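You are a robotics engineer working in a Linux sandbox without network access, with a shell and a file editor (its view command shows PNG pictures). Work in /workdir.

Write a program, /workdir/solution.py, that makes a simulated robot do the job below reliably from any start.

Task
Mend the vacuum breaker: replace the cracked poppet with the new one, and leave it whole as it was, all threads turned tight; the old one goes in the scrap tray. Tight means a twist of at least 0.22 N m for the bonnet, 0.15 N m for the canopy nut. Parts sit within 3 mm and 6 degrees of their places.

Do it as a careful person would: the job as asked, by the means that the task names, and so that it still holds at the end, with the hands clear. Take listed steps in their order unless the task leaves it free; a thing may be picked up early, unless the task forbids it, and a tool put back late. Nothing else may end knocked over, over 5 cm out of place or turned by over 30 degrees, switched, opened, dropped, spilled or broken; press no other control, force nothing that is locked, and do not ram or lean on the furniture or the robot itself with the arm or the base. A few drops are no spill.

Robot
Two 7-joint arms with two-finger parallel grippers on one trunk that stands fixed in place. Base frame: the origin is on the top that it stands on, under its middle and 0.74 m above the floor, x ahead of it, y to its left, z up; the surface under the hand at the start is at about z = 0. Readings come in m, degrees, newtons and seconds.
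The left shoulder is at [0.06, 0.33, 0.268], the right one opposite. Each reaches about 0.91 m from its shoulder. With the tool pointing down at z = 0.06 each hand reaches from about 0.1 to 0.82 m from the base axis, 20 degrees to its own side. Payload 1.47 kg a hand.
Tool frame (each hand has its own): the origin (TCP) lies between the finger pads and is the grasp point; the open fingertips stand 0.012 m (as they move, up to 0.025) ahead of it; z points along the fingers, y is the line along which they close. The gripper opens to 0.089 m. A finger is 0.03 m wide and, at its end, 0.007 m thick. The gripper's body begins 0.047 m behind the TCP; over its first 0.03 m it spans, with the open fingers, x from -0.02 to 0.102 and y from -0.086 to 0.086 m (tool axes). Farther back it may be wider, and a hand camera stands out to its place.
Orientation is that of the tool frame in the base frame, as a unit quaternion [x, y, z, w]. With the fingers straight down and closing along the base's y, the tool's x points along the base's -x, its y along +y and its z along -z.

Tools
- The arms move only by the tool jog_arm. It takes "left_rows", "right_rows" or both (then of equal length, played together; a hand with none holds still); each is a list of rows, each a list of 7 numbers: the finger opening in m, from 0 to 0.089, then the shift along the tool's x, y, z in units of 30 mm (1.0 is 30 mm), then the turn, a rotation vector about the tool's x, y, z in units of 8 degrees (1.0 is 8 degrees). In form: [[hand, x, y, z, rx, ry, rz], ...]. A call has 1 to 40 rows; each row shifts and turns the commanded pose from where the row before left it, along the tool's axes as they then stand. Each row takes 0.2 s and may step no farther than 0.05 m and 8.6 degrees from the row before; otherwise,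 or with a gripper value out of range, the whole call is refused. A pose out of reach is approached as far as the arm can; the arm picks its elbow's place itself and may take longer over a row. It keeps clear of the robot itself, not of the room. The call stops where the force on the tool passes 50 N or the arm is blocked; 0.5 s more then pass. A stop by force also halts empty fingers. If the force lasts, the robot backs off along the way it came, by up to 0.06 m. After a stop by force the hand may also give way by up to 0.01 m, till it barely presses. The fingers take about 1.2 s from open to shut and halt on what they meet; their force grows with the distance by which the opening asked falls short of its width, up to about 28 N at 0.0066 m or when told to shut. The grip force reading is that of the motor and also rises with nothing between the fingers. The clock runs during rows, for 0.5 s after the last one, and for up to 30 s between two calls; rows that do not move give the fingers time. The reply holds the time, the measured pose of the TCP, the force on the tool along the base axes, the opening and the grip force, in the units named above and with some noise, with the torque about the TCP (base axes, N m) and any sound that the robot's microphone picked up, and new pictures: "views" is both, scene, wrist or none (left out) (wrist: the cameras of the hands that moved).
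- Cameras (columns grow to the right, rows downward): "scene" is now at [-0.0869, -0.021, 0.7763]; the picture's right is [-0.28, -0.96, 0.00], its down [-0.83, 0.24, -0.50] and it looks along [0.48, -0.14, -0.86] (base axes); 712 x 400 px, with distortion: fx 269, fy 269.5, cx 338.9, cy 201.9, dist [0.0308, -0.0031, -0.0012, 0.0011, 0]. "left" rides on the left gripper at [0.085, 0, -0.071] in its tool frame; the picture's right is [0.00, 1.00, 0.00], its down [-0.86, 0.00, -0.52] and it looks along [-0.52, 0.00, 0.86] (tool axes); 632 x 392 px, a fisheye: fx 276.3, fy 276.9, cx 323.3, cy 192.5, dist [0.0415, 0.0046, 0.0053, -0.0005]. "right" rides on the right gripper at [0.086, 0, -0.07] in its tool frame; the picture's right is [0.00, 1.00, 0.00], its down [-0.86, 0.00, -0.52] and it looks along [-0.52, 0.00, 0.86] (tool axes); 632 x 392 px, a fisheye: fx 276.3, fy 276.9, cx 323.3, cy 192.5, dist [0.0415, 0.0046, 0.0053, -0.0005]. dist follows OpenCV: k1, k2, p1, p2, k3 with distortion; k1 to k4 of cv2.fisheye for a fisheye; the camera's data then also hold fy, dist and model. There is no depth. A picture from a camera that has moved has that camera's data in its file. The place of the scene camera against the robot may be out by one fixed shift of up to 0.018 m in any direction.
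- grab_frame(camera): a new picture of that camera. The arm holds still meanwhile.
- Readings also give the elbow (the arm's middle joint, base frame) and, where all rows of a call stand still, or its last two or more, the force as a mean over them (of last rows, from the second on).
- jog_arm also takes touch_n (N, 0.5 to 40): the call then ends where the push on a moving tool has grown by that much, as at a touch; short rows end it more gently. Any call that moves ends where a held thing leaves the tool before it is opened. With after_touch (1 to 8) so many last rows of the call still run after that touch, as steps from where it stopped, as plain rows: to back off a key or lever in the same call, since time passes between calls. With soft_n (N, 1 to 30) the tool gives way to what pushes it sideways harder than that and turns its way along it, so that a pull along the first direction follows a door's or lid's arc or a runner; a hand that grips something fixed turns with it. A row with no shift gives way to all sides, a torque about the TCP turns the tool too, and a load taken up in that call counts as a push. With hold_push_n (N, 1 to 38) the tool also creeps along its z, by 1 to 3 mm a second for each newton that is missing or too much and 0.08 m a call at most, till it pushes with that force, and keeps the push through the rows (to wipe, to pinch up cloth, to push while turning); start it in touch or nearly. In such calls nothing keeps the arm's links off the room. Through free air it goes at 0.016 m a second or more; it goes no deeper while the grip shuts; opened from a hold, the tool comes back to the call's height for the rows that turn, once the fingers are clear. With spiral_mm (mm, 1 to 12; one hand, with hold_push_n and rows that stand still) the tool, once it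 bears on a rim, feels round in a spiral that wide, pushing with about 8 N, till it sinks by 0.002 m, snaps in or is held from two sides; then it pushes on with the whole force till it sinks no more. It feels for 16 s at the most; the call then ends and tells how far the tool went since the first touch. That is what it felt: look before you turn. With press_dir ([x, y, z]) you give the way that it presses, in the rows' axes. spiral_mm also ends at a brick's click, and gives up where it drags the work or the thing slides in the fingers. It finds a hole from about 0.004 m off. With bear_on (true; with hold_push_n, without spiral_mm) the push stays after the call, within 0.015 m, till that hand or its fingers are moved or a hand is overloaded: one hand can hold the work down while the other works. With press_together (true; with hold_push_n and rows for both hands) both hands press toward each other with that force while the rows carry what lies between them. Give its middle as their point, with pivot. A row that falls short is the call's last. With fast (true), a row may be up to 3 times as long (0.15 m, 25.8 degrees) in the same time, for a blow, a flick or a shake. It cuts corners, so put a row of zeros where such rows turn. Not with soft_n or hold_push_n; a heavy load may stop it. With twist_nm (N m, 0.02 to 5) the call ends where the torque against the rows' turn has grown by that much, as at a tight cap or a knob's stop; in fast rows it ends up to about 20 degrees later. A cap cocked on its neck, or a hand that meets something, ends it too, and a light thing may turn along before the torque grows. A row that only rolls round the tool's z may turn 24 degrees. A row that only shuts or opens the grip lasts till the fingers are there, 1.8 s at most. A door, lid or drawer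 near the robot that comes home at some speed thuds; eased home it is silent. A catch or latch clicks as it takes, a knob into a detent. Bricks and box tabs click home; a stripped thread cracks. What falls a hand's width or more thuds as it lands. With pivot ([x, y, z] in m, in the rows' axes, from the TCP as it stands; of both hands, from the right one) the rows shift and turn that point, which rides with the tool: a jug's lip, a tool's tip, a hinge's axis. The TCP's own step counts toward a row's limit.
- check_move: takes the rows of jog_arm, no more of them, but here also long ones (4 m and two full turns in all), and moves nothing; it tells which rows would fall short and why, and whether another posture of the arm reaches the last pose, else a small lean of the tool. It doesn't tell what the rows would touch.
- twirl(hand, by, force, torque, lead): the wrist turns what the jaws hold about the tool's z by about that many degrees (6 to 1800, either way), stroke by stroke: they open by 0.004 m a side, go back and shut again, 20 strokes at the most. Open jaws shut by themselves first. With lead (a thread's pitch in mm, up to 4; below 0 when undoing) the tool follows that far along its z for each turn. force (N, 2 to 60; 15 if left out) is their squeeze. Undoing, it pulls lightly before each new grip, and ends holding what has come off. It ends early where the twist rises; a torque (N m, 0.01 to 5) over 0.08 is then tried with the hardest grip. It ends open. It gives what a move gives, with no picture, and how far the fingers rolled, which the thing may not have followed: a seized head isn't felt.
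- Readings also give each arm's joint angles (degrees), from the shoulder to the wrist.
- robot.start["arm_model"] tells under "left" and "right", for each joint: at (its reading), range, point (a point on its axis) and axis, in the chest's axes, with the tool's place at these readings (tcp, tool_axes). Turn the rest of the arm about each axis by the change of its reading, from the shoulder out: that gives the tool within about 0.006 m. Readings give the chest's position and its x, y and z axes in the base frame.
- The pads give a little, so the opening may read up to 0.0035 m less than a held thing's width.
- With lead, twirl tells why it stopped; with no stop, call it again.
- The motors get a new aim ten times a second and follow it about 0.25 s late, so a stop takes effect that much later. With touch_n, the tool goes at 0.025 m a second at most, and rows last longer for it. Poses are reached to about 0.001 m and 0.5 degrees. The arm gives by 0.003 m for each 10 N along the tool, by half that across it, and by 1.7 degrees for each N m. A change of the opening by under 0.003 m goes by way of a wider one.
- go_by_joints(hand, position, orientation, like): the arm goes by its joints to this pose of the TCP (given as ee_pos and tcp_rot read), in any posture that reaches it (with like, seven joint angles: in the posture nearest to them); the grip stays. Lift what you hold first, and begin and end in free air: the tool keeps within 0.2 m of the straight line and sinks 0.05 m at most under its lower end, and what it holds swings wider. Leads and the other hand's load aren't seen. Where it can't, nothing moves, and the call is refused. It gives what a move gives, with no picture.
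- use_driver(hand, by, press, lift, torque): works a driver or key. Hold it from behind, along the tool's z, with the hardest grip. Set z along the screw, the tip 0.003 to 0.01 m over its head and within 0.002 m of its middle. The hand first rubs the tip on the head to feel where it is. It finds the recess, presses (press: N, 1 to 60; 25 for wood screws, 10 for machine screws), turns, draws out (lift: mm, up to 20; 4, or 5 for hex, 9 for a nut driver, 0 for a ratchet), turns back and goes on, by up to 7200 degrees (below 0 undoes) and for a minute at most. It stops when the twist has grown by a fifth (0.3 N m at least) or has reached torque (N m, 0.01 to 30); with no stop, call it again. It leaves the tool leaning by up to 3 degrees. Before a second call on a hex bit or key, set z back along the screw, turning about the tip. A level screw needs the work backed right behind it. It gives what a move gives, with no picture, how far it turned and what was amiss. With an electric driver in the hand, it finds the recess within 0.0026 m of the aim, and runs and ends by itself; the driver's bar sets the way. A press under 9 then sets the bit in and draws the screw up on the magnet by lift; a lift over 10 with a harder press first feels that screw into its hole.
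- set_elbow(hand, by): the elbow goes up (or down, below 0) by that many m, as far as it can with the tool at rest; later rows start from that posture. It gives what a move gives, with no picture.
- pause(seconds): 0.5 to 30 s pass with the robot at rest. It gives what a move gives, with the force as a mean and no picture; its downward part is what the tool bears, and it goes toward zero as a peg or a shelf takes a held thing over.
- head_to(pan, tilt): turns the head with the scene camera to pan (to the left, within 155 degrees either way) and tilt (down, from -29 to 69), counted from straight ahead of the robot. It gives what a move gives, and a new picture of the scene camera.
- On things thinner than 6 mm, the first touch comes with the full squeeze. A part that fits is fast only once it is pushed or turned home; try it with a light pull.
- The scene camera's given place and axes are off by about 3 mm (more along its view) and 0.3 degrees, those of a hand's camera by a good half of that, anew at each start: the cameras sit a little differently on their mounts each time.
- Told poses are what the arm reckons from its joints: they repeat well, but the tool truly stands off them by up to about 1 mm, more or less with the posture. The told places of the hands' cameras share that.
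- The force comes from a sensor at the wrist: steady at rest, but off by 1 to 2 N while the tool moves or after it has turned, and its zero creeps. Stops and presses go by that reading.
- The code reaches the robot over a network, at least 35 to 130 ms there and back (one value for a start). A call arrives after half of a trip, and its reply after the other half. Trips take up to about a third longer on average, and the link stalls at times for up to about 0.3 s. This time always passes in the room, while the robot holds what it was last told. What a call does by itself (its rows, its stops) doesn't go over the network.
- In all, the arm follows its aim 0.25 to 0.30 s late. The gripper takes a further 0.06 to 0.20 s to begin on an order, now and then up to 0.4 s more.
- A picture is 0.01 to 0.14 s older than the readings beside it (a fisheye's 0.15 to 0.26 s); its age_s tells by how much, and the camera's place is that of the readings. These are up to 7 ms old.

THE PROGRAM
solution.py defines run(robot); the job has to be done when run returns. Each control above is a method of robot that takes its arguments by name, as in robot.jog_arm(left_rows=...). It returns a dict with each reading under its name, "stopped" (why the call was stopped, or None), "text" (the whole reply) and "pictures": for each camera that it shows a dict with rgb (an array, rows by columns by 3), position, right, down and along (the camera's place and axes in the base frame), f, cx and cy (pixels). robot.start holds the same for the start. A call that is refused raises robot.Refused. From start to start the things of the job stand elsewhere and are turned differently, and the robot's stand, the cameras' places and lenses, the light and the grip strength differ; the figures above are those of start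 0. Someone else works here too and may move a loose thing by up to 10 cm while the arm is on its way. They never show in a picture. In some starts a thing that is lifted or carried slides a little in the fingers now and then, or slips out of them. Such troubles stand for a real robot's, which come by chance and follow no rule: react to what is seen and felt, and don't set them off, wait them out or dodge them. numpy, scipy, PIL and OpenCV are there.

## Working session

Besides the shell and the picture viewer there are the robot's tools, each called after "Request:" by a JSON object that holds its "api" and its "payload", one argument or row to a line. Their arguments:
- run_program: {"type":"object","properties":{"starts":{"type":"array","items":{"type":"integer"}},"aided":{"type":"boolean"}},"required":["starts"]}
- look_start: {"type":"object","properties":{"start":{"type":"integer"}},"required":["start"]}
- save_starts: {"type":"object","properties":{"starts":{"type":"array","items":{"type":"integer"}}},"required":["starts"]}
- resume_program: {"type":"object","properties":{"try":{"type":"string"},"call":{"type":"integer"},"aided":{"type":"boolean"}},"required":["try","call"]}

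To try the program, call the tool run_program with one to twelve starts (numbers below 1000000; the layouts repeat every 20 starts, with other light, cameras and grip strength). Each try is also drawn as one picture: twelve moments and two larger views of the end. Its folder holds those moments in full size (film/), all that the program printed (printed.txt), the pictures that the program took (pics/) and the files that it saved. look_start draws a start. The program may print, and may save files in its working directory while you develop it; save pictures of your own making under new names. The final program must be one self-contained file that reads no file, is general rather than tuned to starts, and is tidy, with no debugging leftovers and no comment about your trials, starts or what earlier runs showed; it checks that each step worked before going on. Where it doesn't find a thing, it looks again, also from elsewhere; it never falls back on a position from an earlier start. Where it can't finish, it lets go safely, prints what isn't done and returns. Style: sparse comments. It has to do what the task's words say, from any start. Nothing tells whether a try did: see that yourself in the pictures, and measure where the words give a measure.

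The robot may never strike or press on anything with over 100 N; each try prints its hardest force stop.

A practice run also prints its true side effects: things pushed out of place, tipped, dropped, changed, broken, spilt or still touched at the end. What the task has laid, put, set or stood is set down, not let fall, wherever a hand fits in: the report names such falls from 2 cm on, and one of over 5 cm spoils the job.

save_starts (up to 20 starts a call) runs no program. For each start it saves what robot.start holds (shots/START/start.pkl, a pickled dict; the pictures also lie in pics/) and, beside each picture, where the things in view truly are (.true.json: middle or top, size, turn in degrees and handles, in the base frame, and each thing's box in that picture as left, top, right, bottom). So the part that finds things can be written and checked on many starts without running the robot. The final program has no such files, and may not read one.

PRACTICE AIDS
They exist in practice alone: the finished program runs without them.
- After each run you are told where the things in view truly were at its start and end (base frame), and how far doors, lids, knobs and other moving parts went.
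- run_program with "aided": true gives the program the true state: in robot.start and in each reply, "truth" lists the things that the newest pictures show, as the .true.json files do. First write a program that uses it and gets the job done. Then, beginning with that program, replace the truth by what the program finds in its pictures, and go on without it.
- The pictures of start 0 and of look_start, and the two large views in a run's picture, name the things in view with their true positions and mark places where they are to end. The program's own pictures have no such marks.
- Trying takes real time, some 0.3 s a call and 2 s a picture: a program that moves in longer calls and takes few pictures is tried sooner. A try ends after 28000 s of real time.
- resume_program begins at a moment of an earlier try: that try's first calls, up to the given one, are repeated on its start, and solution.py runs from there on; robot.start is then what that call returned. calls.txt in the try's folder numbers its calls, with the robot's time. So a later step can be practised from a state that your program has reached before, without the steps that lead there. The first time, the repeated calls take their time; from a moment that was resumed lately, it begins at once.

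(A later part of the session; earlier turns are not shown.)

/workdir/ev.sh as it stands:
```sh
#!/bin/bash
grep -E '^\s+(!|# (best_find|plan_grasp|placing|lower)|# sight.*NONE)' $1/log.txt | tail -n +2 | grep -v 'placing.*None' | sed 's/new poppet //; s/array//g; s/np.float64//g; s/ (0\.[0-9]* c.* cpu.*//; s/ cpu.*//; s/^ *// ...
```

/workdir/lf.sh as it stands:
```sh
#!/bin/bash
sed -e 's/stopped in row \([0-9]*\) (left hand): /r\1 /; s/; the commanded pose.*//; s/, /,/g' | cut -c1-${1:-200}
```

Request:
{"api": "run_program", "payload": {
  "starts": [0,3,8,10,12,14],
  "aided": true
}}

```text
start 0: the program ran to its end; ended at 576 s after 359 calls; force stops 0; side effects: none; picture: runs/019_start0/film.png
truly, at the start (base frame, m): new poppet middle [0.144, -0.197, 0.029], turned 83.0 degrees; canopy middle [0.42, -0.173, 0.14], turned -90.0 degrees; canopy nut middle [0.42, -0.173, 0.167], turned -90.0 degrees; scrap top [0.307, -0.138, 0.004], turned 58.0 degrees; handle flange middle [0.265, -0.008, 0.019], turned -90.0 degrees; blue cartridge middle [0.345, -0.008, 0.025], turned -90.0 degrees; faucet handle middle [0.425, -0.008, 0.017], turned -90.0 degrees; bonnet nut middle [0.345, 0.067, 0.011], turned -90.0 degrees; scrap tray middle [0.307, -0.138, 0.014], turned 58.0 degrees; seat seal middle [0.265, 0.067, 0.005], turned -90.0 degrees; red button middle [0.425, 0.067, 0.008], turned -90.0 degrees; spout cap middle [0.5, 0.062, 0.01], turned -90.0 degrees; swivel spout middle [0.285, 0.24, 0.053], turned 0.0 degrees
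truly, at the end (base frame, m): new poppet middle [0.143, -0.161, 0.029], turned -74.0 degrees; canopy middle [0.42, -0.173, 0.14], turned -90.0 degrees; bonnet middle [0.42, -0.173, 0.139], turned -90.0 degrees; canopy nut middle [0.42, -0.173, 0.167], turned -90.0 degrees; scrap top [0.307, -0.138, 0.004], turned 58.0 degrees; scrap tray middle [0.307, -0.138, 0.014], turned 58.0 degrees; handle flange middle [0.265, -0.008, 0.019], turned -90.0 degrees; blue cartridge middle [0.345, -0.008, 0.025], turned -90.0 degrees; seat seal middle [0.265, 0.067, 0.005], turned -90.0 degrees; bonnet nut middle [0.345, 0.067, 0.011], turned -90.0 degrees; faucet handle middle [0.425, -0.008, 0.017], turned -90.0 degrees; red button middle [0.425, 0.067, 0.008], turned -90.0 degrees; swivel spout middle [0.285, 0.24, 0.053], turned 0.0 degrees; spout cap middle [0.5, 0.062, 0.01], turned -90.0 degrees
Trying again: the new poppet is not in the fingers.
the new poppet is not in the fingers
the arm fell short
Trying again: the new poppet is not in the fingers.
Trying again: the new poppet is not in the fingers.
Trying again: the arm fell short.
Trying again: the arm fell short.
Trying again: the arm fell short.
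FAILED 3 the arm fell short
The hand could not be drawn back fully: the arm fell short.

start 3: the program ran to its end; ended at 829 s after 506 calls; force stops 0; side effects: none; picture: runs/019_start3/film.png
truly, at the start (base frame, m): new poppet middle [0.203, -0.125, 0.029], turned -178.0 degrees; canopy middle [0.37, -0.073, 0.14], turned -90.0 degrees; bonnet middle [0.37, -0.073, 0.139], turned -90.0 degrees; canopy nut middle [0.37, -0.073, 0.167], turned -90.0 degrees; scrap top [0.255, -0.014, 0.004], turned 70.0 degrees; faucet handle middle [0.375, 0.092, 0.017], turned -90.0 degrees; blue cartridge middle [0.295, 0.092, 0.025], turned -90.0 degrees; red button middle [0.375, 0.167, 0.008], turned -90.0 degrees; spout cap middle [0.45, 0.162, 0.01], turned -90.0 degrees; leaflet middle [0.571, -0.172, 0.133], turned -98.0 degrees; bonnet nut middle [0.295, 0.167, 0.011], turned -90.0 degrees; scrap tray middle [0.255, -0.014, 0.014], turned 70.0 degrees; handle flange middle [0.215, 0.092, 0.019], turned -90.0 degrees; seat seal middle [0.215, 0.167, 0.005], turned -90.0 degrees; swivel spout middle [0.235, 0.34, 0.053], turned 0.0 degrees; leaflet middle [0.591, 0.367, 0.133], turned -90.0 degrees
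truly, at the end (base frame, m): new poppet middle [0.23, -0.171, 0.029], turned 120.0 degrees; canopy middle [0.37, -0.073, 0.14], turned -90.0 degrees; bonnet middle [0.37, -0.073, 0.139], turned -90.0 degrees; canopy nut middle [0.37, -0.073, 0.167], turned -90.0 degrees; scrap top [0.256, -0.01, 0.004], turned 70.0 degrees; scrap tray middle [0.256, -0.01, 0.014], turned 70.0 degrees; handle flange middle [0.215, 0.092, 0.019], turned -90.0 degrees; blue cartridge middle [0.295, 0.092, 0.025], turned -90.0 degrees; leaflet middle [0.571, -0.172, 0.133], turned -98.0 degrees; faucet handle middle [0.375, 0.092, 0.017], turned -90.0 degrees; bonnet nut middle [0.295, 0.167, 0.011], turned -90.0 degrees; seat seal middle [0.215, 0.167, 0.005], turned -90.0 degrees
Trying again: the new poppet is not in the fingers.
Trying again: the new poppet is not in the fingers.
Trying again: the new poppet is not in the fingers.
Trying again: the new poppet is not in the fingers.

start 8: the program ran to its end; ended at 906 s after 827 calls; force stops 0; side effects: none; picture: runs/019_start8/film.png
truly, at the start (base frame, m): new poppet middle [0.17, -0.28, 0.029], turned -40.0 degrees; canopy middle [0.37, -0.173, 0.14], turned -90.0 degrees; canopy nut middle [0.37, -0.173, 0.167], turned -90.0 degrees; scrap top [0.23, -0.123, 0.004], turned -90.0 degrees; blue cartridge middle [0.295, -0.008, 0.025], turned -90.0 degrees; faucet handle middle [0.375, -0.008, 0.017], turned -90.0 degrees; handle flange middle [0.215, -0.008, 0.019], turned -90.0 degrees; bonnet nut middle [0.295, 0.067, 0.011], turned -90.0 degrees; scrap tray middle [0.23, -0.123, 0.014], turned -90.0 degrees; red button middle [0.375, 0.067, 0.008], turned -90.0 degrees; seat seal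 middle [0.215, 0.067, 0.005], turned -90.0 degrees; spout cap middle [0.45, 0.062, 0.01], turned -90.0 degrees; swivel spout middle [0.235, 0.24, 0.053], turned 0.0 degrees
truly, at the end (base frame, m): new poppet middle [0.235, -0.271, 0.029], turned 43.0 degrees; canopy middle [0.37, -0.173, 0.14], turned -90.0 degrees; bonnet middle [0.37, -0.173, 0.139], turned -90.0 degrees; canopy nut middle [0.37, -0.173, 0.167], turned -90.0 degrees; scrap top [0.23, -0.123, 0.004], turned -90.0 degrees; scrap tray middle [0.23, -0.123, 0.014], turned -90.0 degrees; handle flange middle [0.215, -0.008, 0.019], turned -90.0 degrees; blue cartridge middle [0.295, -0.008, 0.025], turned -90.0 degrees; faucet handle middle [0.375, -0.008, 0.017], turned -90.0 degrees; leaflet middle [0.59, -0.26, 0.133], turned -87.0 degrees; bonnet nut middle [0.295, 0.067, 0.011], turned -90.0 degrees; seat seal middle [0.215, 0.067, 0.005], turned -90.0 degrees

start 10: the program ran to its end; ended at 858 s after 456 calls; force stops 0; side effects: none; picture: runs/019_start10/film.png
truly, at the start (base frame, m): new poppet middle [0.28, -0.236, 0.029], turned -118.0 degrees; canopy middle [0.42, -0.173, 0.14], turned -90.0 degrees; canopy nut middle [0.42, -0.173, 0.167], turned -90.0 degrees; scrap top [0.28, -0.123, 0.004], turned -90.0 degrees; faucet handle middle [0.425, -0.008, 0.017], turned -90.0 degrees; blue cartridge middle [0.345, -0.008, 0.025], turned -90.0 degrees; handle flange middle [0.265, -0.008, 0.019], turned -90.0 degrees; bonnet nut middle [0.345, 0.067, 0.011], turned -90.0 degrees; red button middle [0.425, 0.067, 0.008], turned -90.0 degrees; scrap tray middle [0.28, -0.123, 0.014], turned -90.0 degrees; spout cap middle [0.5, 0.062, 0.01],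 turned -90.0 degrees; leaflet middle [0.59, -0.231, 0.133], turned -89.0 degrees; seat seal middle [0.265, 0.067, 0.005], turned -90.0 degrees; swivel spout middle [0.285, 0.24, 0.053], turned 0.0 degrees
truly, at the end (base frame, m): new poppet middle [0.14, -0.146, 0.029], turned -165.0 degrees; canopy middle [0.42, -0.173, 0.14], turned -90.0 degrees; bonnet middle [0.42, -0.173, 0.139], turned -90.0 degrees; canopy nut middle [0.42, -0.173, 0.167], turned -90.0 degrees; scrap top [0.28, -0.123, 0.004], turned -90.0 degrees; scrap tray middle [0.28, -0.123, 0.014], turned -90.0 degrees; handle flange middle [0.265, -0.008, 0.019], turned -90.0 degrees; blue cartridge middle [0.345, -0.008, 0.025], turned -90.0 degrees; seat seal middle [0.265, 0.067, 0.005], turned -90.0 degrees; bonnet nut middle [0.345, 0.067, 0.011], turned -90.0 degrees; faucet handle middle [0.425, -0.008, 0.017], turned -90.0 degrees; red button middle [0.425, 0.067, 0.008], turned -90.0 degrees

start 12: the program ran to its end; ended at 799 s after 513 calls; force stops 0; side effects: none; picture: runs/019_start12/film.png
truly, at the start (base frame, m): new poppet middle [0.2, -0.19, 0.029], turned 147.0 degrees; canopy middle [0.37, -0.073, 0.14], turned -90.0 degrees; bonnet middle [0.37, -0.073, 0.139], turned -90.0 degrees; canopy nut middle [0.37, -0.073, 0.167], turned -90.0 degrees; scrap top [0.23, -0.023, 0.004], turned -90.0 degrees; faucet handle middle [0.375, 0.092, 0.017], turned -90.0 degrees; blue cartridge middle [0.295, 0.092, 0.025], turned -90.0 degrees; red button middle [0.375, 0.167, 0.008], turned -90.0 degrees; spout cap middle [0.45, 0.162, 0.01], turned -90.0 degrees; leaflet middle [0.587, -0.242, 0.133], turned -93.0 degrees; bonnet nut middle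 [0.295, 0.167, 0.011], turned -90.0 degrees; handle flange middle [0.215, 0.092, 0.019], turned -90.0 degrees; scrap tray middle [0.23, -0.023, 0.014], turned -90.0 degrees; seat seal middle [0.215, 0.167, 0.005], turned -90.0 degrees; swivel spout middle [0.235, 0.34, 0.053], turned 0.0 degrees; leaflet middle [0.591, 0.367, 0.133], turned -90.0 degrees
truly, at the end (base frame, m): new poppet middle [0.231, -0.175, 0.029], turned -173.0 degrees; canopy middle [0.37, -0.073, 0.14], turned -90.0 degrees; bonnet middle [0.37, -0.073, 0.139], turned -90.0 degrees; canopy nut middle [0.37, -0.073, 0.167], turned -90.0 degrees; scrap top [0.23, -0.023, 0.004], turned -90.0 degrees; scrap tray middle [0.23, -0.023, 0.014], turned -90.0 degrees; handle flange middle [0.215, 0.092, 0.019], turned -90.0 degrees; blue cartridge middle [0.295, 0.092, 0.025], turned -90.0 degrees; faucet handle middle [0.375, 0.092, 0.017], turned -90.0 degrees; leaflet middle [0.587, -0.242, 0.133], turned -93.0 degrees; bonnet nut middle [0.295, 0.167, 0.011], turned -90.0 degrees; seat seal middle [0.215, 0.167, 0.005], turned -90.0 degrees
Trying again: the arm fell short.
Trying again: the new poppet is not in the fingers.
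Trying again: the new poppet could not be picked up.

start 14: the program ran to its end; ended at 323 s after 342 calls; force stops 0; side effects: none; picture: runs/019_start14/film.png
truly, at the start (base frame, m): new poppet middle [0.321, -0.194, 0.029], turned 117.0 degrees; canopy middle [0.42, -0.073, 0.14], turned -90.0 degrees; canopy nut middle [0.42, -0.073, 0.167], turned -90.0 degrees; scrap top [0.28, -0.023, 0.004], turned -90.0 degrees; faucet handle middle [0.425, 0.092, 0.017], turned -90.0 degrees; blue cartridge middle [0.345, 0.092, 0.025], turned -90.0 degrees; handle flange middle [0.265, 0.092, 0.019], turned -90.0 degrees; bonnet nut middle [0.345, 0.167, 0.011], turned -90.0 degrees; red button middle [0.425, 0.167, 0.008], turned -90.0 degrees; scrap tray middle [0.28, -0.023, 0.014], turned -90.0 degrees; spout cap middle [0.5, 0.162, 0.01], turned -90.0 degrees; seat seal middle [0.265, 0.167, 0.005], turned -90.0 degrees; leaflet middle [0.616, -0.182, 0.133], turned -82.0 degrees; swivel spout middle [0.285, 0.34, 0.053], turned 0.0 degrees
truly, at the end (base frame, m): new poppet middle [0.492, -0.309, 0.029], turned 61.0 degrees; canopy middle [0.42, -0.073, 0.14], turned -90.0 degrees; canopy nut middle [0.42, -0.073, 0.167], turned -90.0 degrees; scrap top [0.28, -0.023, 0.004], turned -90.0 degrees; leaflet middle [0.616, -0.182, 0.133], turned -82.0 degrees; scrap tray middle [0.28, -0.023, 0.014], turned -90.0 degrees; blue cartridge middle [0.345, 0.092, 0.025], turned -90.0 degrees; faucet handle middle [0.425, 0.092, 0.017], turned -90.0 degrees; handle flange middle [0.265, 0.092, 0.019], turned -90.0 degrees; bonnet nut middle [0.345, 0.167, 0.011], turned -90.0 degrees
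Trying again: the new poppet is not in the fingers.
Trying again: the hand cannot get at the new poppet.
Trying again: the hand cannot get at the new poppet.
Trying again: the hand cannot get at the new poppet.
"the hand cannot get at the {part.name}")
<run_path>.Trouble: the hand cannot get at the new poppet
```

```bash
cd /workdir; for s in 0 3; do echo "== $s"; ./ev.sh runs/019_start$s | cut -c1-100| grep -v '# lower'; done
```

```text
== 0
! DROPPED [0.155,-0.13,0.015] 108
# best_find mid [ 0.1559 -0.1303  0.015 ] lean 108 err [ 0.9 -0.3 -0. ] tilt 108 s0.41 c0.76 e0.45
# plan_grasp (([ 0.1678,-0.1405, 0.0316]),-143,-30,0.034,(4.0),False)
! Trying again: the is not in the fingers.
# best_find mid [ 0.1887 -0.1615  0.015 ] lean 108 err [ 0.7  0.5 -0. ] tilt 108 s0.54 c0.76 e0.60
# plan_grasp (([ 0.1964,-0.1673, 0.0303]),38,15,0.034,(5.6),False)
# placing_aim (([ 0.235,-0.265, 0.   ]),-45,(-74,-45))
# best_find mid [ 0.2409 -0.2605  0.029 ] lean 0 err [0.9 0.5 0. ] tilt 0 s0.59 c0.88 e0.57
# plan_grasp (([ 0.2409,-0.2605, 0.065 ]),0,0,0.034,(0.0),False)
# plan_grasp (([ 0.1756,-0.2346, 0.065 ]),90,0,0.034,(0.0),False)
! RECOVERED 0 120 0
# placing_aim (([ 0.235,-0.265, 0.   ]),0,(0,0))
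! the is not in the fingers
# best_find mid [ 0.2128 -0.2573  0.029 ] lean 0 err [0.8 0.7 0. ] tilt 0 s0.48 c0.90 e0.46
! DROPPED [0.067,-0.114,0.029] 0
# best_find mid [ 0.0672 -0.1143  0.029 ] lean 0 err [ 0.2 -0.3  0. ] tilt 0 s0.57 c0.90 e0.55
# plan_grasp (([ 0.0672,-0.1143, 0.065 ]),0,0,0.034,(0.0),False)
! RECOVERED 1 30 1
# placing_aim (([ 0.235,-0.265, 0.   ]),0,(0,0))
! the arm fell short
! Trying again: the is not in the fingers.
# best_find mid [ 0.0653 -0.1143  0.029 ] lean 0 err [ 0.3 -0.3  0. ] tilt 0 s0.68 c0.88 e0.67
! DROPPED [0.24,-0.115,0.015] 108
# best_find mid [ 0.2401 -0.114   0.015 ] lean 108 err [ 0.1  1.  -0. ] tilt 108 s0.38 c0.70 e0.45
# plan_grasp (([ 0.2223,-0.1198, 0.0573]),-2,0,0.031,(11.0),True)
# placing_aim (([0.145,0.125,0.   ]),0,(0,0))
# best_find mid [0.1672 0.1339 0.015 ] lean 108 err [ 0.2  0.9 -0. ] tilt 108 s0.52 c0.80 e0.55
# plan_grasp (([0.1761,0.1378,0.0302]),-97,-15,0.034,(5.6),False)
# placing_aim (([ 0.15 ,-0.135, 0.   ]),45,(31,45))
# best_find mid [ 0.1499 -0.1351  0.029 ] lean 0 err [-0.1  0.9  0. ] tilt 0 s0.54 c0.91 e0.51
# plan_grasp (([ 0.1499,-0.1351, 0.065 ]),0,0,0.034,(0.0),False)
! RECOVERED 2 120 0
# placing_aim (([ 0.235,-0.265, 0.   ]),0,(0,0))
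! DROPPED [0.13,-0.185,0.015] 108
# best_find mid [ 0.1297 -0.1852  0.015 ] lean 108 err [-0.3 -0.2 -0. ] tilt 108 s0.51 c0.72 e0.59
# plan_grasp (([ 0.1339,-0.1881, 0.0283]),47,0,0.034,(10.0),False)
# placing_aim (([ 0.15 ,-0.135, 0.   ]),-45,(-87,-45))
! Trying again: the is not in the fingers.
! Trying again: the arm fell short.
! Trying again: the arm fell short.
! Trying again: the arm fell short.
! FAILED 3 the arm fell short
! The hand could not be drawn back fully: the arm fell short.
== 3
! DROPPED [0.154,-0.114,0.015] 108
# best_find mid [ 0.1552 -0.1135  0.015 ] lean 108 err [ 1.2  0.5 -0. ] tilt 108 s0.46 c0.77 e0.50
# plan_grasp (([ 0.168 ,-0.1227, 0.0316]),-139,-30,0.034,(4.0),False)
# placing_aim (([ 0.23,-0.17, 0.  ]),45,(-30,45))
# best_find mid [ 0.2279 -0.1724  0.029 ] lean 0 err [0.9 0.6 0. ] tilt 0 s0.34 c0.90 e0.32
# plan_grasp (([ 0.2279,-0.1724, 0.065 ]),0,0,0.034,(0.0),False)
! RECOVERED 0 81 0
# placing_aim (([ 0.23,-0.17, 0.  ]),0,(0,0))
! Trying again: the is not in the fingers.
# best_find mid [ 0.2515 -0.1115  0.029 ] lean 0 err [ 1.5 -0.5  0. ] tilt 0 s0.55 c0.89 e0.53
! DROPPED [0.214,-0.182,0.015] 108
# best_find mid [ 0.2147 -0.1829  0.015 ] lean 108 err [ 0.7 -0.9 -0. ] tilt 108 s0.56 c0.79 e0.59
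# plan_grasp (([ 0.2273,-0.1923, 0.0316]),-145,-30,0.034,(4.0),False)
# placing_aim (([ 0.23,-0.17, 0.  ]),45,(-30,45))
# best_find mid [ 0.2298 -0.1722  0.029 ] lean 0 err [ 0.8 -0.2  0. ] tilt 0 s0.51 c0.89 e0.49
# plan_grasp (([ 0.2298,-0.1722, 0.065 ]),0,0,0.034,(0.0),False)
! RECOVERED 1 80 1
# placing_aim (([ 0.23,-0.17, 0.  ]),0,(0,0))
! Trying again: the is not in the fingers.
# best_find mid [ 0.2599 -0.0951  0.029 ] lean 0 err [ 0.9 -0.1  0. ] tilt 0 s0.74 c0.90 e0.71
! DROPPED [0.143,-0.175,0.015] 108
# best_find mid [ 0.1439 -0.175   0.015 ] lean 108 err [ 0.9 -0.  -0. ] tilt 108 s0.40 c0.74 e0.46
# plan_grasp (([ 0.1587,-0.1697, 0.0316]),-81,-30,0.034,(4.0),False)
# placing_aim (([ 0.23,-0.17, 0.  ]),45,(-30,45))
! Trying again: the is not in the fingers.
# best_find mid [ 0.1561 -0.232   0.029 ] lean 0 err [ 0.1 -0.   0. ] tilt 0 s0.53 c0.91 e0.50
# plan_grasp (([ 0.1561,-0.232 , 0.065 ]),120,0,0.034,(0.0),False)
! RECOVERED 2 74 0
# placing_aim (([ 0.23,-0.17, 0.  ]),0,(0,0))
! DROPPED [0.17,-0.103,0.015] 108
# best_find mid [ 0.1711 -0.1032  0.015 ] lean 108 err [ 1.1 -0.2 -0. ] tilt 108 s0.48 c0.76 e0.53
# plan_grasp (([ 0.1791,-0.1167, 0.0316]),16,30,0.034,(5.0),False)
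# placing_aim (([ 0.23,-0.17, 0.  ]),-45,(150,-45))
# best_find mid [ 0.2293 -0.1726  0.029 ] lean 0 err [0.3 0.4 0. ] tilt 0 s0.56 c0.92 e0.53
# plan_grasp (([ 0.2293,-0.1726, 0.065 ]),0,0,0.034,(0.0),False)
! RECOVERED 3 77 0
# placing_aim (([ 0.23,-0.17, 0.  ]),0,(0,0))
! Trying again: the is not in the fingers.
# best_find mid [ 0.3094 -0.1805  0.0289] lean 8 err [ 6.4 -1.5 -3.1] tilt 9 s0.45 c0.75 e0.49
# plan_grasp (([ 0.3105,-0.1815, 0.0648]),-90,0,0.034,(0.0),False)
# placing_aim (([ 0.23,-0.17, 0.  ]),3,(0,3))
! DROPPED [0.178,-0.156,0.015] 108
# best_find mid [ 0.1791 -0.1561  0.015 ] lean 108 err [ 1.1 -0.1 -0. ] tilt 108 s0.49 c0.75 e0.54
# plan_grasp (([ 0.1922,-0.1648, 0.0316]),-139,-30,0.034,(4.0),False)
# placing_aim (([ 0.23,-0.17, 0.  ]),45,(-30,45))
# best_find mid [ 0.2295 -0.1709  0.029 ] lean 0 err [0.5 0.1 0. ] tilt 0 s0.67 c0.91 e0.63
# plan_grasp (([ 0.2295,-0.1709, 0.065 ]),0,0,0.034,(0.0),False)
! RECOVERED 4 79 0
# placing_aim (([ 0.23,-0.17, 0.  ]),0,(0,0))
```

```bash
cd /workdir && grep -B7 'not in the fingers' runs/019_start3/log.txt | sed 's/work_a.//; s/ q7 [-0-9.]*//; s/ Tz [-0-9.]*//' | ./lf.sh 190
```

```text
126 200.6 new upset.seize.move [0.24,-0.1727,0.068] F [-0.1,-0.2,-0.1] o 0.0336   
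127 201.4 new upset.seize.sight.bench_view.look.rest [0.2402,-0.1728,0.0683] F [0.04,-0.08,-0.09] o 0.0336   
   # sight new poppet mid [ 0.2309 -0.1708  0.029 ] lean 0 err [0.9 0.2 0. ] tilt 0 (0.64 c0.93 e0.59 [ 0.231 -0.171  0.   ] l0) cpu 0.2
128 203.0 new upset.seize.set_grip.rest [0.2402,-0.1728,0.0682] F [0.04,0.0,-0.06] o 0.014   
129 204.3 new upset.seize.move [0.2813,-0.1816,0.1099] F [0.0,-0.4,-0.5] o 0.014  new:[0.271,-0.18,0.071],-123,0  
131 210.1 new upset.topple.travel [0.1845,-0.1321,0.1582] F [-1.1,0.1,0.4] o 0.0  new:[0.25,-0.111,0.029],-21,0 tray:[0.256,-0.012,0.014],70,0 STOP r23 the held thing left the tool
132 211.6 new upset.topple.travel.rest [0.1861,-0.1315,0.1575] F [-0.43,0.07,0.42] o 0.0   
   ! Trying again: the new poppet is not in the fingers.
--
224 365.2 new upset.seize.move [0.2392,-0.1735,0.0677] F [-0.1,0.1,0.0] o 0.0336   
225 365.9 new upset.seize.sight.bench_view.look.rest [0.2393,-0.1737,0.0681] F [-0.05,0.3,0.05] o 0.0336   
   # sight new poppet mid [ 0.2297 -0.172   0.029 ] lean 0 err [ 0.7 -1.   0. ] tilt 0 (0.67 c0.93 e0.62 [ 0.23  -0.172  0.   ] l0) cpu 0.2
226 367.5 new upset.seize.set_grip.rest [0.2393,-0.1737,0.0681] F [-0.08,0.2,0.16] o 0.0136  new:[0.229,-0.172,0.029],-23,0  
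227 368.8 new upset.seize.move [0.2801,-0.1821,0.1095] F [0.1,0.1,-0.1] o 0.0136  new:[0.269,-0.181,0.071],-19,0  
229 374.7 new upset.topple.travel [0.2211,-0.1585,0.1544] F [-1.1,0.2,0.9] o 0.0  new:[0.259,-0.095,0.029],44,0 tray:[0.256,-0.01,0.014],70,0 STOP r25 the held thing left the tool
230 376.3 new upset.topple.travel.rest [0.2212,-0.1579,0.1545] F [-0.61,0.6,0.62] o 0.0   
   ! Trying again: the new poppet is not in the fingers.
--
271 458.6 new pick.seize.sight.bench_view.look.rest [0.1586,-0.1694,0.0326] F [0.04,-0.07,-0.31] o 0.0344   
   # sight new poppet mid [ 0.1444 -0.1754  0.015 ] lean 108 err [ 1.4 -0.4 -0. ] tilt 108 (0.54 c0.70 e0.64 [ 0.118 -0.184  0.024] l108) cpu 0.3
272 460.3 new pick.seize.set_grip.rest [0.1586,-0.1694,0.0325] F [0.05,-0.09,-0.32] o 0.014  new:[0.143,-0.175,0.015],-63,108  
273 462.2 new pick.seize.move [0.2006,-0.1542,0.1112] F [0.0,-0.1,-0.5] o 0.014  new:[0.185,-0.161,0.094],-58,108  
   # placing_aim (array([ 0.23,-0.17, 0.  ]),45,(-30,45)) cpu 0.1
275 465.8 new pick.park.travel [0.2282,-0.1669,0.1427] F [-1.9,-0.2,-0.4] o 0.0  new:[0.156,-0.232,0.029],-75,0 STOP r15 the held thing left the tool
276 467.4 new pick.park.travel.rest [0.2301,-0.1666,0.1419] F [-0.28,0.08,0.09] o 0.0   
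   ! Trying again: the new poppet is not in the fingers.
--
399 647.3 new upset.seize.move [0.2402,-0.172,0.0673] F [0.1,-0.1,0.0] o 0.0336   
400 648.1 new upset.seize.sight.bench_view.look.rest [0.2404,-0.1722,0.0677] F [0.01,-0.2,0.12] o 0.0336   
   # sight new poppet mid [ 0.2307 -0.1705  0.029 ] lean 0 err [ 0.7 -0.5  0. ] tilt 0 (0.67 c0.92 e0.62 [ 0.231 -0.171  0.   ] l0) cpu 0.2
401 649.6 new upset.seize.set_grip.rest [0.2404,-0.1722,0.0677] F [0.09,-0.19,0.12] o 0.0136   
402 651.0 new upset.seize.move [0.2823,-0.1809,0.11] F [0.0,-0.2,-0.7] o 0.0136  new:[0.271,-0.18,0.071],71,1  
404 655.6 new upset.topple.travel [0.2271,-0.1543,0.1594] F [-1.1,0.0,0.5] o 0.0  new:[0.303,-0.179,0.032],121,9 STOP r16 the held thing left the tool
405 657.1 new upset.topple.travel.rest [0.228,-0.154,0.1591] F [-0.71,0.12,0.36] o 0.0   
   ! Trying again: the new poppet is not in the fingers.
```

```bash
cd /workdir && grep -B5 -m1 'arm fell short' runs/019_start0/log.txt | sed 's/work_a.//; s/ Tz [-0-9.]*//' | ./lf.sh 190; echo ...; tail -32 runs/019_start0/log.txt | sed 's/work_a.//; s/ Tz [-0-9.]*//' | ./lf.sh 230; echo;  grep -B7 -m1 'arm fell short' runs/019_start12/log.txt | sed 's/work_a.//; s/ Tz [-0-9.]*//' | ./lf.sh 190
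```

```text
172 301.1 new pick.seize.move [0.0672,-0.1137,0.1101] q7 2.7 F [-0.1,0.1,-0.3] o 0.0141  new:[0.067,-0.114,0.074],-152,1  
   ! RECOVERED 1 30 1
173    check left hand would fall short: row 1 (row 1: the arm would meet the other arm; short by 0.006 m and 0.0 degrees; another posture of the arm reaches the last pose)
   # placing_aim (array([ 0.235,-0.265, 0.   ]),0,(0,0)) cpu 0.1
174 302.1 new park.travel [0.068,-0.1136,0.1433] q7 0.8 F [-0.4,0.0,-0.3] o 0.0141  new:[0.067,-0.114,0.108],-152,1  
   ! the arm fell short
...
333 565.2 new withdraw.move [0.1302,-0.1488,0.1376] q7 -52.5 F [-0.1,-0.1,0.0] o 0.0059   
334 567.0 new pick.search.set_grip.rest [0.1302,-0.1491,0.1378] q7 -52.5 F [-0.01,0.08,-0.04] o 0.0889   
335    check left hand would fall short: row 2,3,4,5,6,7,8,9 (row 2: the arm would meet the other arm; short by 0.01 m and 8.0 degrees; another posture of the arm reaches the last pose)
336    check left hand would fall short: row 2,3,4,5,6,7,8,9 (row 2: the arm would meet the other arm; short by 0.01 m and 7.0 degrees; another posture of the arm reaches the last pose)
337    check left hand would fall short: row 2,3,4,5,6,7,8,9,10,11,12,13,14,15,16,17,18,19,20,21,22,23,24,25 (row 2: the arm would meet the other arm; short by 0.003 m and 7.0 degrees; another posture of the arm reaches the last p
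338    check left hand would fall short: row 2 (row 2: the arm would meet the other arm; short by 0.026 m and 6.0 degrees; another posture of the arm reaches the last pose)
339 568.3 new pick.search.lookouts.travel [0.1312,-0.1497,0.1382] q7 -52.6 F [0.0,0.0,0.0] o 0.0889   
   ! Trying again: the arm fell short.
340 569.1 new withdraw.move [0.1311,-0.1496,0.1382] q7 -52.6 F [0.1,-0.1,-0.1] o 0.0889   
341    check left hand would fall short: row 2,3,4,5,6,7,8,9 (row 2: the arm would meet the other arm; short by 0.01 m and 8.0 degrees; another posture of the arm reaches the last pose)
342    check left hand would fall short: row 2,3,4,5,6,7,8,9 (row 2: the arm would meet the other arm; short by 0.01 m and 7.0 degrees; another posture of the arm reaches the last pose)
343    check left hand would fall short: row 2,3,4,5,6,7,8,9,10,11,12,13,14,15,16,17,18,19,20,21,22,23,24,25 (row 2: the arm would meet the other arm; short by 0.003 m and 7.0 degrees; another posture of the arm reaches the last p
344    check left hand would fall short: row 2 (row 2: the arm would meet the other arm; short by 0.027 m and 6.0 degrees; another posture of the arm reaches the last pose)
345 570.4 new pick.search.lookouts.travel [0.1311,-0.1496,0.1382] q7 -52.6 F [0.1,-0.1,0.0] o 0.0889   
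   ! Trying again: the arm fell short.
346 571.1 new withdraw.move [0.1311,-0.1496,0.1382] q7 -52.6 F [0.0,0.0,-0.1] o 0.0889   
347    check left hand would fall short: row 2,3,4,5,6,7,8,9 (row 2: the arm would meet the other arm; short by 0.01 m and 8.0 degrees; another posture of the arm reaches the last pose)
348    check left hand would fall short: row 2,3,4,5,6,7,8,9 (row 2: the arm would meet the other arm; short by 0.01 m and 7.0 degrees; another posture of the arm reaches the last pose)
349    check left hand would fall short: row 2,3,4,5,6,7,8,9,10,11,12,13,14,15,16,17,18,19,20,21,22,23,24,25 (row 2: the arm would meet the other arm; short by 0.003 m and 7.0 degrees; another posture of the arm reaches the last p
350    check left hand would fall short: row 2 (row 2: the arm would meet the other arm; short by 0.027 m and 6.0 degrees; another posture of the arm reaches the last pose)
351 572.5 new pick.search.lookouts.travel [0.1311,-0.1496,0.1382] q7 -52.6 F [-0.1,0.1,0.1] o 0.0889   
   ! Trying again: the arm fell short.
352 573.3 new withdraw.move [0.1311,-0.1496,0.1382] q7 -52.6 F [0.0,-0.2,0.0] o 0.0889   
353    check left hand would fall short: row 2,3,4,5,6,7,8,9 (row 2: the arm would meet the other arm; short by 0.01 m and 8.0 degrees; another posture of the arm reaches the last pose)
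354    check left hand would fall short: row 2,3,4,5,6,7,8,9 (row 2: the arm would meet the other arm; short by 0.01 m and 7.0 degrees; another posture of the arm reaches the last pose)
355    check left hand would fall short: row 2,3,4,5,6,7,8,9,10,11,12,13,14,15,16,17,18,19,20,21,22,23,24,25 (row 2: the arm would meet the other arm; short by 0.003 m and 7.0 degrees; another posture of the arm reaches the last p
356    check left hand would fall short: row 2,3 (row 2: the arm would meet the other arm; short by 0.027 m and 6.0 degrees; another posture of the arm reaches the last pose)
357 574.6 new pick.search.lookouts.travel [0.1311,-0.1496,0.1382] q7 -52.6 F [0.0,0.0,0.0] o 0.0889   
   ! FAILED 3 the arm fell short
358 575.4 new leave.withdraw.move [0.1311,-0.1496,0.1382] q7 -52.6 F [-0.1,-0.1,0.0] o 0.0889   
359 576.4 new leave.travel [0.1311,-0.1496,0.1382] q7 -52.6 F [0.0,0.0,-0.2] o 0.0889   
   ! The hand could not be drawn back fully: the arm fell short.

50 77.8 new upset.seize.sight.bench_view.look.rest [0.2098,-0.1952,0.0673] q7 -136.6 F [0.22,0.03,0.3] o 0.0345   
   # sight new poppet mid [ 0.2006 -0.1904  0.029 ] lean 0 err [ 0.6 -0.4  0. ] tilt 0 (0.55 c0.90 e0.52 [ 0.201 -0.19   0.   ] l0) cpu 0.2
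51 79.4 new upset.seize.set_grip.rest [0.2099,-0.1952,0.0673] q7 -136.6 F [0.25,-0.13,0.34] o 0.014  new:[0.2,-0.189,0.029],147,1  
52 81.1 new upset.seize.move [0.2445,-0.2143,0.1094] q7 -134.4 F [0.1,-0.1,0.2] o 0.014  new:[0.234,-0.209,0.072],150,1  
53    check left hand would fall short: row 1 (row 1: the arm is stretched; short by 0.023 m and 0.0 degrees; another posture of the arm reaches the last pose)
54 82.4 new upset.topple.travel [0.2438,-0.212,0.132] q7 -133.4 F [0.2,0.1,0.1] o 0.014  new:[0.233,-0.207,0.094],150,1  
55 83.4 new upset.topple.travel [0.2437,-0.2122,0.1319] q7 -133.4 F [0.14,0.11,0.12] o 0.014  new:[0.233,-0.207,0.094],150,1  
   ! Trying again: the arm fell short.
```

```bash
cd /workdir && cat > ev2.sh <<'E'
#!/bin/bash
./ev.sh $1 | grep -v '# lower' | sed 's/# best_find mid/find/; s/ err \[[^]]*\]//; s/ c0\.[0-9]* e0\.[0-9]*//; s/# plan_grasp/  grasp/; s/# placing_aim/  place/; s/[()]//g; s/,False//; s/\(\.[0-9][0-9][0-9]\)[0-9]/\1/g; s/  */ /g' | cut -c1-80
E
chmod +x ev2.sh; for s in 12 8 10; do echo "== $s"; ./ev2.sh runs/019_start$s | tr '\n' '|' | sed 's/! DROP/\n! DROP/g'; echo; done
```

```text
== 12
! Trying again: the arm fell short.|! Trying again: the is not in the fingers.|find [ 0.197 -0.320 0.015 ] lean 108 tilt 108 s0.45| grasp [ 0.203,-0.302, 0.057],61,0,0.031,11.0,True| place [ 0.215,-0.205, 0. ],0,0,0|find [ 0.191 -0.209 0.015 ] lean 108 tilt 108 s0.42| grasp [ 0.186,-0.211, 0.028],95,0,0.034,10.0| place [ 0.23 ,-0.175, 0. ],45,-31,45|find [ 0.24 -0.124 0.015] lean 108 tilt 108 s0.56| grasp [ 0.240,-0.118, 0.028],-32,0,0.034,10.0| place [ 0.23 ,-0.175, 0. ],45,-31,45|find [ 0.240 -0.124 0.015 ] lean 108 tilt 108 s0.59| grasp [ 0.241,-0.119, 0.028],146,0,0.034,10.0|# sight NONE truth [0.241,-0.125,0.015],108| place [ 0.23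 ,-0.175, 0. ],-45,149,-45|find [ 0.238 -0.126 0.015 ] lean 108 tilt 108 s0.45| grasp [ 0.235,-0.144, 0.057],-119,0,0.031,11.0,True| place [ 0.215,-0.205, 0. ],0,0,0|find [ 0.195 -0.211 0.015 ] lean 108 tilt 108 s0.48| grasp [ 0.213,-0.206, 0.057],-1,0,0.031,11.0,True| place [ 0.215,-0.205, 0. ],0,0,0|find [ 0.193 -0.210 0.015 ] lean 108 tilt 108 s0.37| grasp [ 0.192,-0.210, 0.030],-89,-15,0.034,11.0|# sight NONE truth [0.194,-0.211,0.015],108| place [ 0.23 ,-0.175, 0. ],-45,149,-45|find [ 0.238 -0.134 0.015 ] lean 108 tilt 108 s0.60| grasp [ 0.235 ,-0.152, 0.057],59,0,0.031,11.0,True| place [ 0.215,-0.205, 0. ],0,0,0|! Trying again: the could not be picked up.|find [ 0.234 -0.199 0.015 ] lean 108 tilt 108 s0.38| grasp [ 0.243,-0.196, 0.030],-92,-15,0.034,5.6| place [ 0.23 ,-0.175, 0. ],45,-31,45|find [ 0.228 -0.182 0.029 ] lean 0 tilt 0 s0.43| grasp [ 0.228,-0.182, 0.065 ],0,0,0.034,0.0| place [ 0.23 ,-0.175, 0. ],0,0,0|
! DROPPED [0.269,-0.212,0.015] 108|find [ 0.268 -0.211 0.015 ] lean 108 tilt 108 s0.51| grasp [ 0.261,-0.205 , 0.030],27,-15,0.034,5.6| place [ 0.23 ,-0.175, 0. ],45,-31,45|find [ 0.228 -0.182 0.029 ] lean 0 tilt 0 s0.50| grasp [ 0.228,-0.182, 0.065 ],0,0,0.034,0.0|! RECOVERED 0 76 0| place [ 0.23 ,-0.175, 0. ],0,0,0|
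! DROPPED [0.124,-0.224,0.029] 0|find [ 0.123 -0.223 0.029 ] lean 0 tilt 0 s0.52| grasp [ 0.126 ,-0.222, 0.069],105,30,0.034,5.0| place [ 0.23 ,-0.175, 0. ],30,30,30|find [ 0.229 -0.175 0.029 ] lean 0 tilt 0 s0.71| grasp [ 0.229,-0.175 , 0.065 ],0,0,0.034,0.0|! RECOVERED 1 83 0| place [ 0.23 ,-0.175, 0. ],0,0,0|
== 8
 grasp [ 0.171 ,-0.280, 0.066],75,15,0.034,3.0| place [ 0.235,-0.27 , 0. ],15,150,15|find [ 0.234 -0.27 0.029 ] lean 0 tilt 0 s0.66| grasp [ 0.234,-0.27 , 0.065 ],0,0,0.034,0.0| place [ 0.235,-0.27 , 0. ],0,0,0| grasp [ 0.235,-0.27 , 0.065 ],0,0,0.034,0.0| place [ 0.235,-0.27 , 0. ],0,0,0| grasp [ 0.235,-0.270, 0.065 ],0,0,0.034,0.0| place [ 0.235,-0.27 , 0. ],0,0,0| grasp [ 0.235,-0.270, 0.065 ],0,0,0.034,0.0| place [ 0.235,-0.27 , 0. ],0,0,0| grasp [ 0.234,-0.27 , 0.065 ],0,0,0.034,0.0| place [ 0.235,-0.27 , 0. ],0,0,0| grasp [ 0.235,-0.269, 0.065 ],0,0,0.034,0.0| place [ 0.235,-0.27 , 0. ],0,0,0| grasp [ 0.234,-0.270, 0.065 ],0,0,0.034,0.0|! RECOVERED 0 11 0| place [ 0.235,-0.27 , 0. ],0,0,0| grasp [ 0.235,-0.270, 0.065 ],0,0,0.034,0.0| place [ 0.235,-0.27 , 0. ],0,0,0| grasp [ 0.235,-0.270, 0.065 ],0,0,0.034,0.0| place [ 0.235,-0.27 , 0. ],0,0,0| grasp [ 0.235,-0.270, 0.065 ],0,0,0.034,0.0| place [ 0.235,-0.27 , 0. ],0,0,0| grasp [ 0.235,-0.270, 0.065 ],0,0,0.034,0.0| place [ 0.235,-0.27 , 0. ],0,0,0| grasp [ 0.235,-0.270, 0.065 ],0,0,0.034,0.0| place [ 0.235,-0.27 , 0. ],0,0,0| grasp [ 0.235,-0.269, 0.065 ],0,0,0.034,0.0| place [ 0.235,-0.27 , 0. ],0,0,0| grasp [ 0.235,-0.270, 0.065 ],0,0,0.034,0.0|! RECOVERED 1 11 1| place [ 0.235,-0.27 , 0. ],0,0,0| grasp [ 0.235,-0.270, 0.065 ],0,0,0.034,0.0| place [ 0.235,-0.27 , 0. ],0,0,0| grasp [ 0.235,-0.270, 0.065 ],0,0,0.034,0.0| place [ 0.235,-0.27 , 0. ],0,0,0| grasp [ 0.235,-0.270, 0.065 ],0,0,0.034,0.0| place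 [ 0.235,-0.27 , 0. ],0,0,0| grasp [ 0.235 ,-0.270, 0.065 ],0,0,0.034,0.0| place [ 0.235,-0.27 , 0. ],0,0,0| grasp [ 0.235,-0.271, 0.065 ],0,0,0.034,0.0| place [ 0.235,-0.27 , 0. ],0,0,0| grasp [ 0.234,-0.270, 0.065 ],0,0,0.034,0.0| place [ 0.235,-0.27 , 0. ],0,0,0| grasp [ 0.235,-0.271 , 0.065 ],0,0,0.034,0.0|! RECOVERED 2 11 1| place [ 0.235,-0.27 , 0. ],0,0,0| grasp [ 0.235 ,-0.270, 0.065 ],0,0,0.034,0.0| place [ 0.235,-0.27 , 0. ],0,0,0| grasp [ 0.235,-0.270, 0.065 ],0,0,0.034,0.0| place [ 0.235,-0.27 , 0. ],0,0,0| grasp [ 0.235,-0.270, 0.065 ],0,0,0.034,0.0| place [ 0.235,-0.27 , 0. ],0,0,0| grasp [ 0.235,-0.271, 0.065 ],0,0,0.034,0.0| place [ 0.235,-0.27 , 0. ],0,0,0| grasp [ 0.235,-0.270, 0.065 ],0,0,0.034,0.0| place [ 0.235,-0.27 , 0. ],0,0,0| grasp [ 0.235,-0.271 , 0.065 ],0,0,0.034,0.0| place [ 0.235,-0.27 , 0. ],0,0,0| grasp [ 0.235,-0.270, 0.065 ],0,0,0.034,0.0|! RECOVERED 3 11 1| place [ 0.235,-0.27 , 0. ],0,0,0| grasp [ 0.235 ,-0.270, 0.065 ],0,0,0.034,0.0| place [ 0.235,-0.27 , 0. ],0,0,0| grasp [ 0.235,-0.270, 0.065 ],0,0,0.034,0.0| place [ 0.235,-0.27 , 0. ],0,0,0| grasp [ 0.235,-0.270, 0.065 ],0,0,0.034,0.0| place [ 0.235,-0.27 , 0. ],0,0,0| grasp [ 0.235,-0.270, 0.065 ],0,0,0.034,0.0| place [ 0.235,-0.27 , 0. ],0,0,0| grasp [ 0.235,-0.269, 0.065 ],0,0,0.034,0.0| place [ 0.235,-0.27 , 0. ],0,0,0| grasp [ 0.235,-0.270, 0.065 ],0,0,0.034,0.0| place [ 0.235,-0.27 , 0. ],0,0,0| grasp [ 0.235,-0.270, 0.065 ],0,0,0.034,0.0|! RECOVERED 4 11 0| place [ 0.235,-0.27 , 0. ],0,0,0|
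== 10
 grasp [ 0.280,-0.234, 0.065 ],-135,0,0.034,0.0| place [ 0.14 ,-0.145, 0. ],0,0,0|
! DROPPED [0.181,-0.141,0.029] 0|find [ 0.180 -0.140 0.029 ] lean 0 tilt 0 s0.66| grasp [ 0.180,-0.140, 0.065 ],0,0,0.034,0.0|! RECOVERED 0 29 1| place [ 0.14 ,-0.145, 0. ],0,0,0|
! DROPPED [0.193,-0.148,0.029] 0|find [ 0.193 -0.147 0.029 ] lean 0 tilt 0 s0.47| grasp [ 0.193 ,-0.147, 0.065 ],0,0,0.034,0.0|! RECOVERED 1 29 1| place [ 0.14 ,-0.145, 0. ],0,0,0|
! DROPPED [0.199,-0.124,0.015] 108|find [ 0.198 -0.124 0.015 ] lean 108 tilt 108 s0.41| grasp [ 0.189,-0.129, 0.030],-73,15,0.034,5.6| place [ 0.14 ,-0.145, 0. ],-45,-89,-45|find [ 0.148 -0.143 0.029 ] lean 0 tilt 0 s0.54| grasp [ 0.148,-0.143, 0.065 ],0,0,0.034,0.0|! RECOVERED 2 76 1| place [ 0.14 ,-0.145, 0. ],0,0,0|
! DROPPED [0.178,-0.14,0.029] 0|find [ 0.177 -0.139 0.029 ] lean 0 tilt 0 s0.57| grasp [ 0.177,-0.139, 0.065 ],0,0,0.034,0.0|! RECOVERED 3 28 1| place [ 0.14 ,-0.145, 0. ],0,0,0|
! DROPPED [0.182,-0.108,0.015] 108|find [ 0.182 -0.108 0.015 ] lean 108 tilt 108 s0.44| grasp [ 0.188,-0.123, 0.031],5,30,0.034,5.0| place [ 0.14 ,-0.145, 0. ],-45,-90,-45|find [ 0.144 -0.144 0.029 ] lean 0 tilt 0 s0.62| grasp [ 0.144,-0.144, 0.065 ],0,0,0.034,0.0|! RECOVERED 4 78 1| place [ 0.14 ,-0.145, 0. ],0,0,0|
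! DROPPED [0.197,-0.153,0.029] 0|find [ 0.196 -0.152 0.029 ] lean 0 tilt 0 s0.52| grasp [ 0.196,-0.152, 0.065 ],0,0,0.034,0.0|! RECOVERED 5 28 0| place [ 0.14 ,-0.145, 0. ],0,0,0|
! DROPPED [0.18,-0.155,0.029] 0|find [ 0.179 -0.154 0.029 ] lean 0 tilt 0 s0.52| grasp [ 0.179,-0.154, 0.065 ],0,0,0.034,0.0|! RECOVERED 6 28 0| place [ 0.14 ,-0.145, 0. ],0,0,0|
! DROPPED [0.15,-0.103,0.015] 108|find [ 0.150 -0.103 0.015 ] lean 108 tilt 108 s0.49| grasp [ 0.157 ,-0.118 , 0.031],13,30,0.034,5.0| place [ 0.14 ,-0.145, 0. ],-45,-89,-45|find [ 0.141 -0.143 0.029 ] lean 0 tilt 0 s0.42| grasp [ 0.141,-0.143, 0.065 ],0,0,0.034,0.0|! RECOVERED 7 79 1| place [ 0.14 ,-0.145, 0. ],0,0,0|
```

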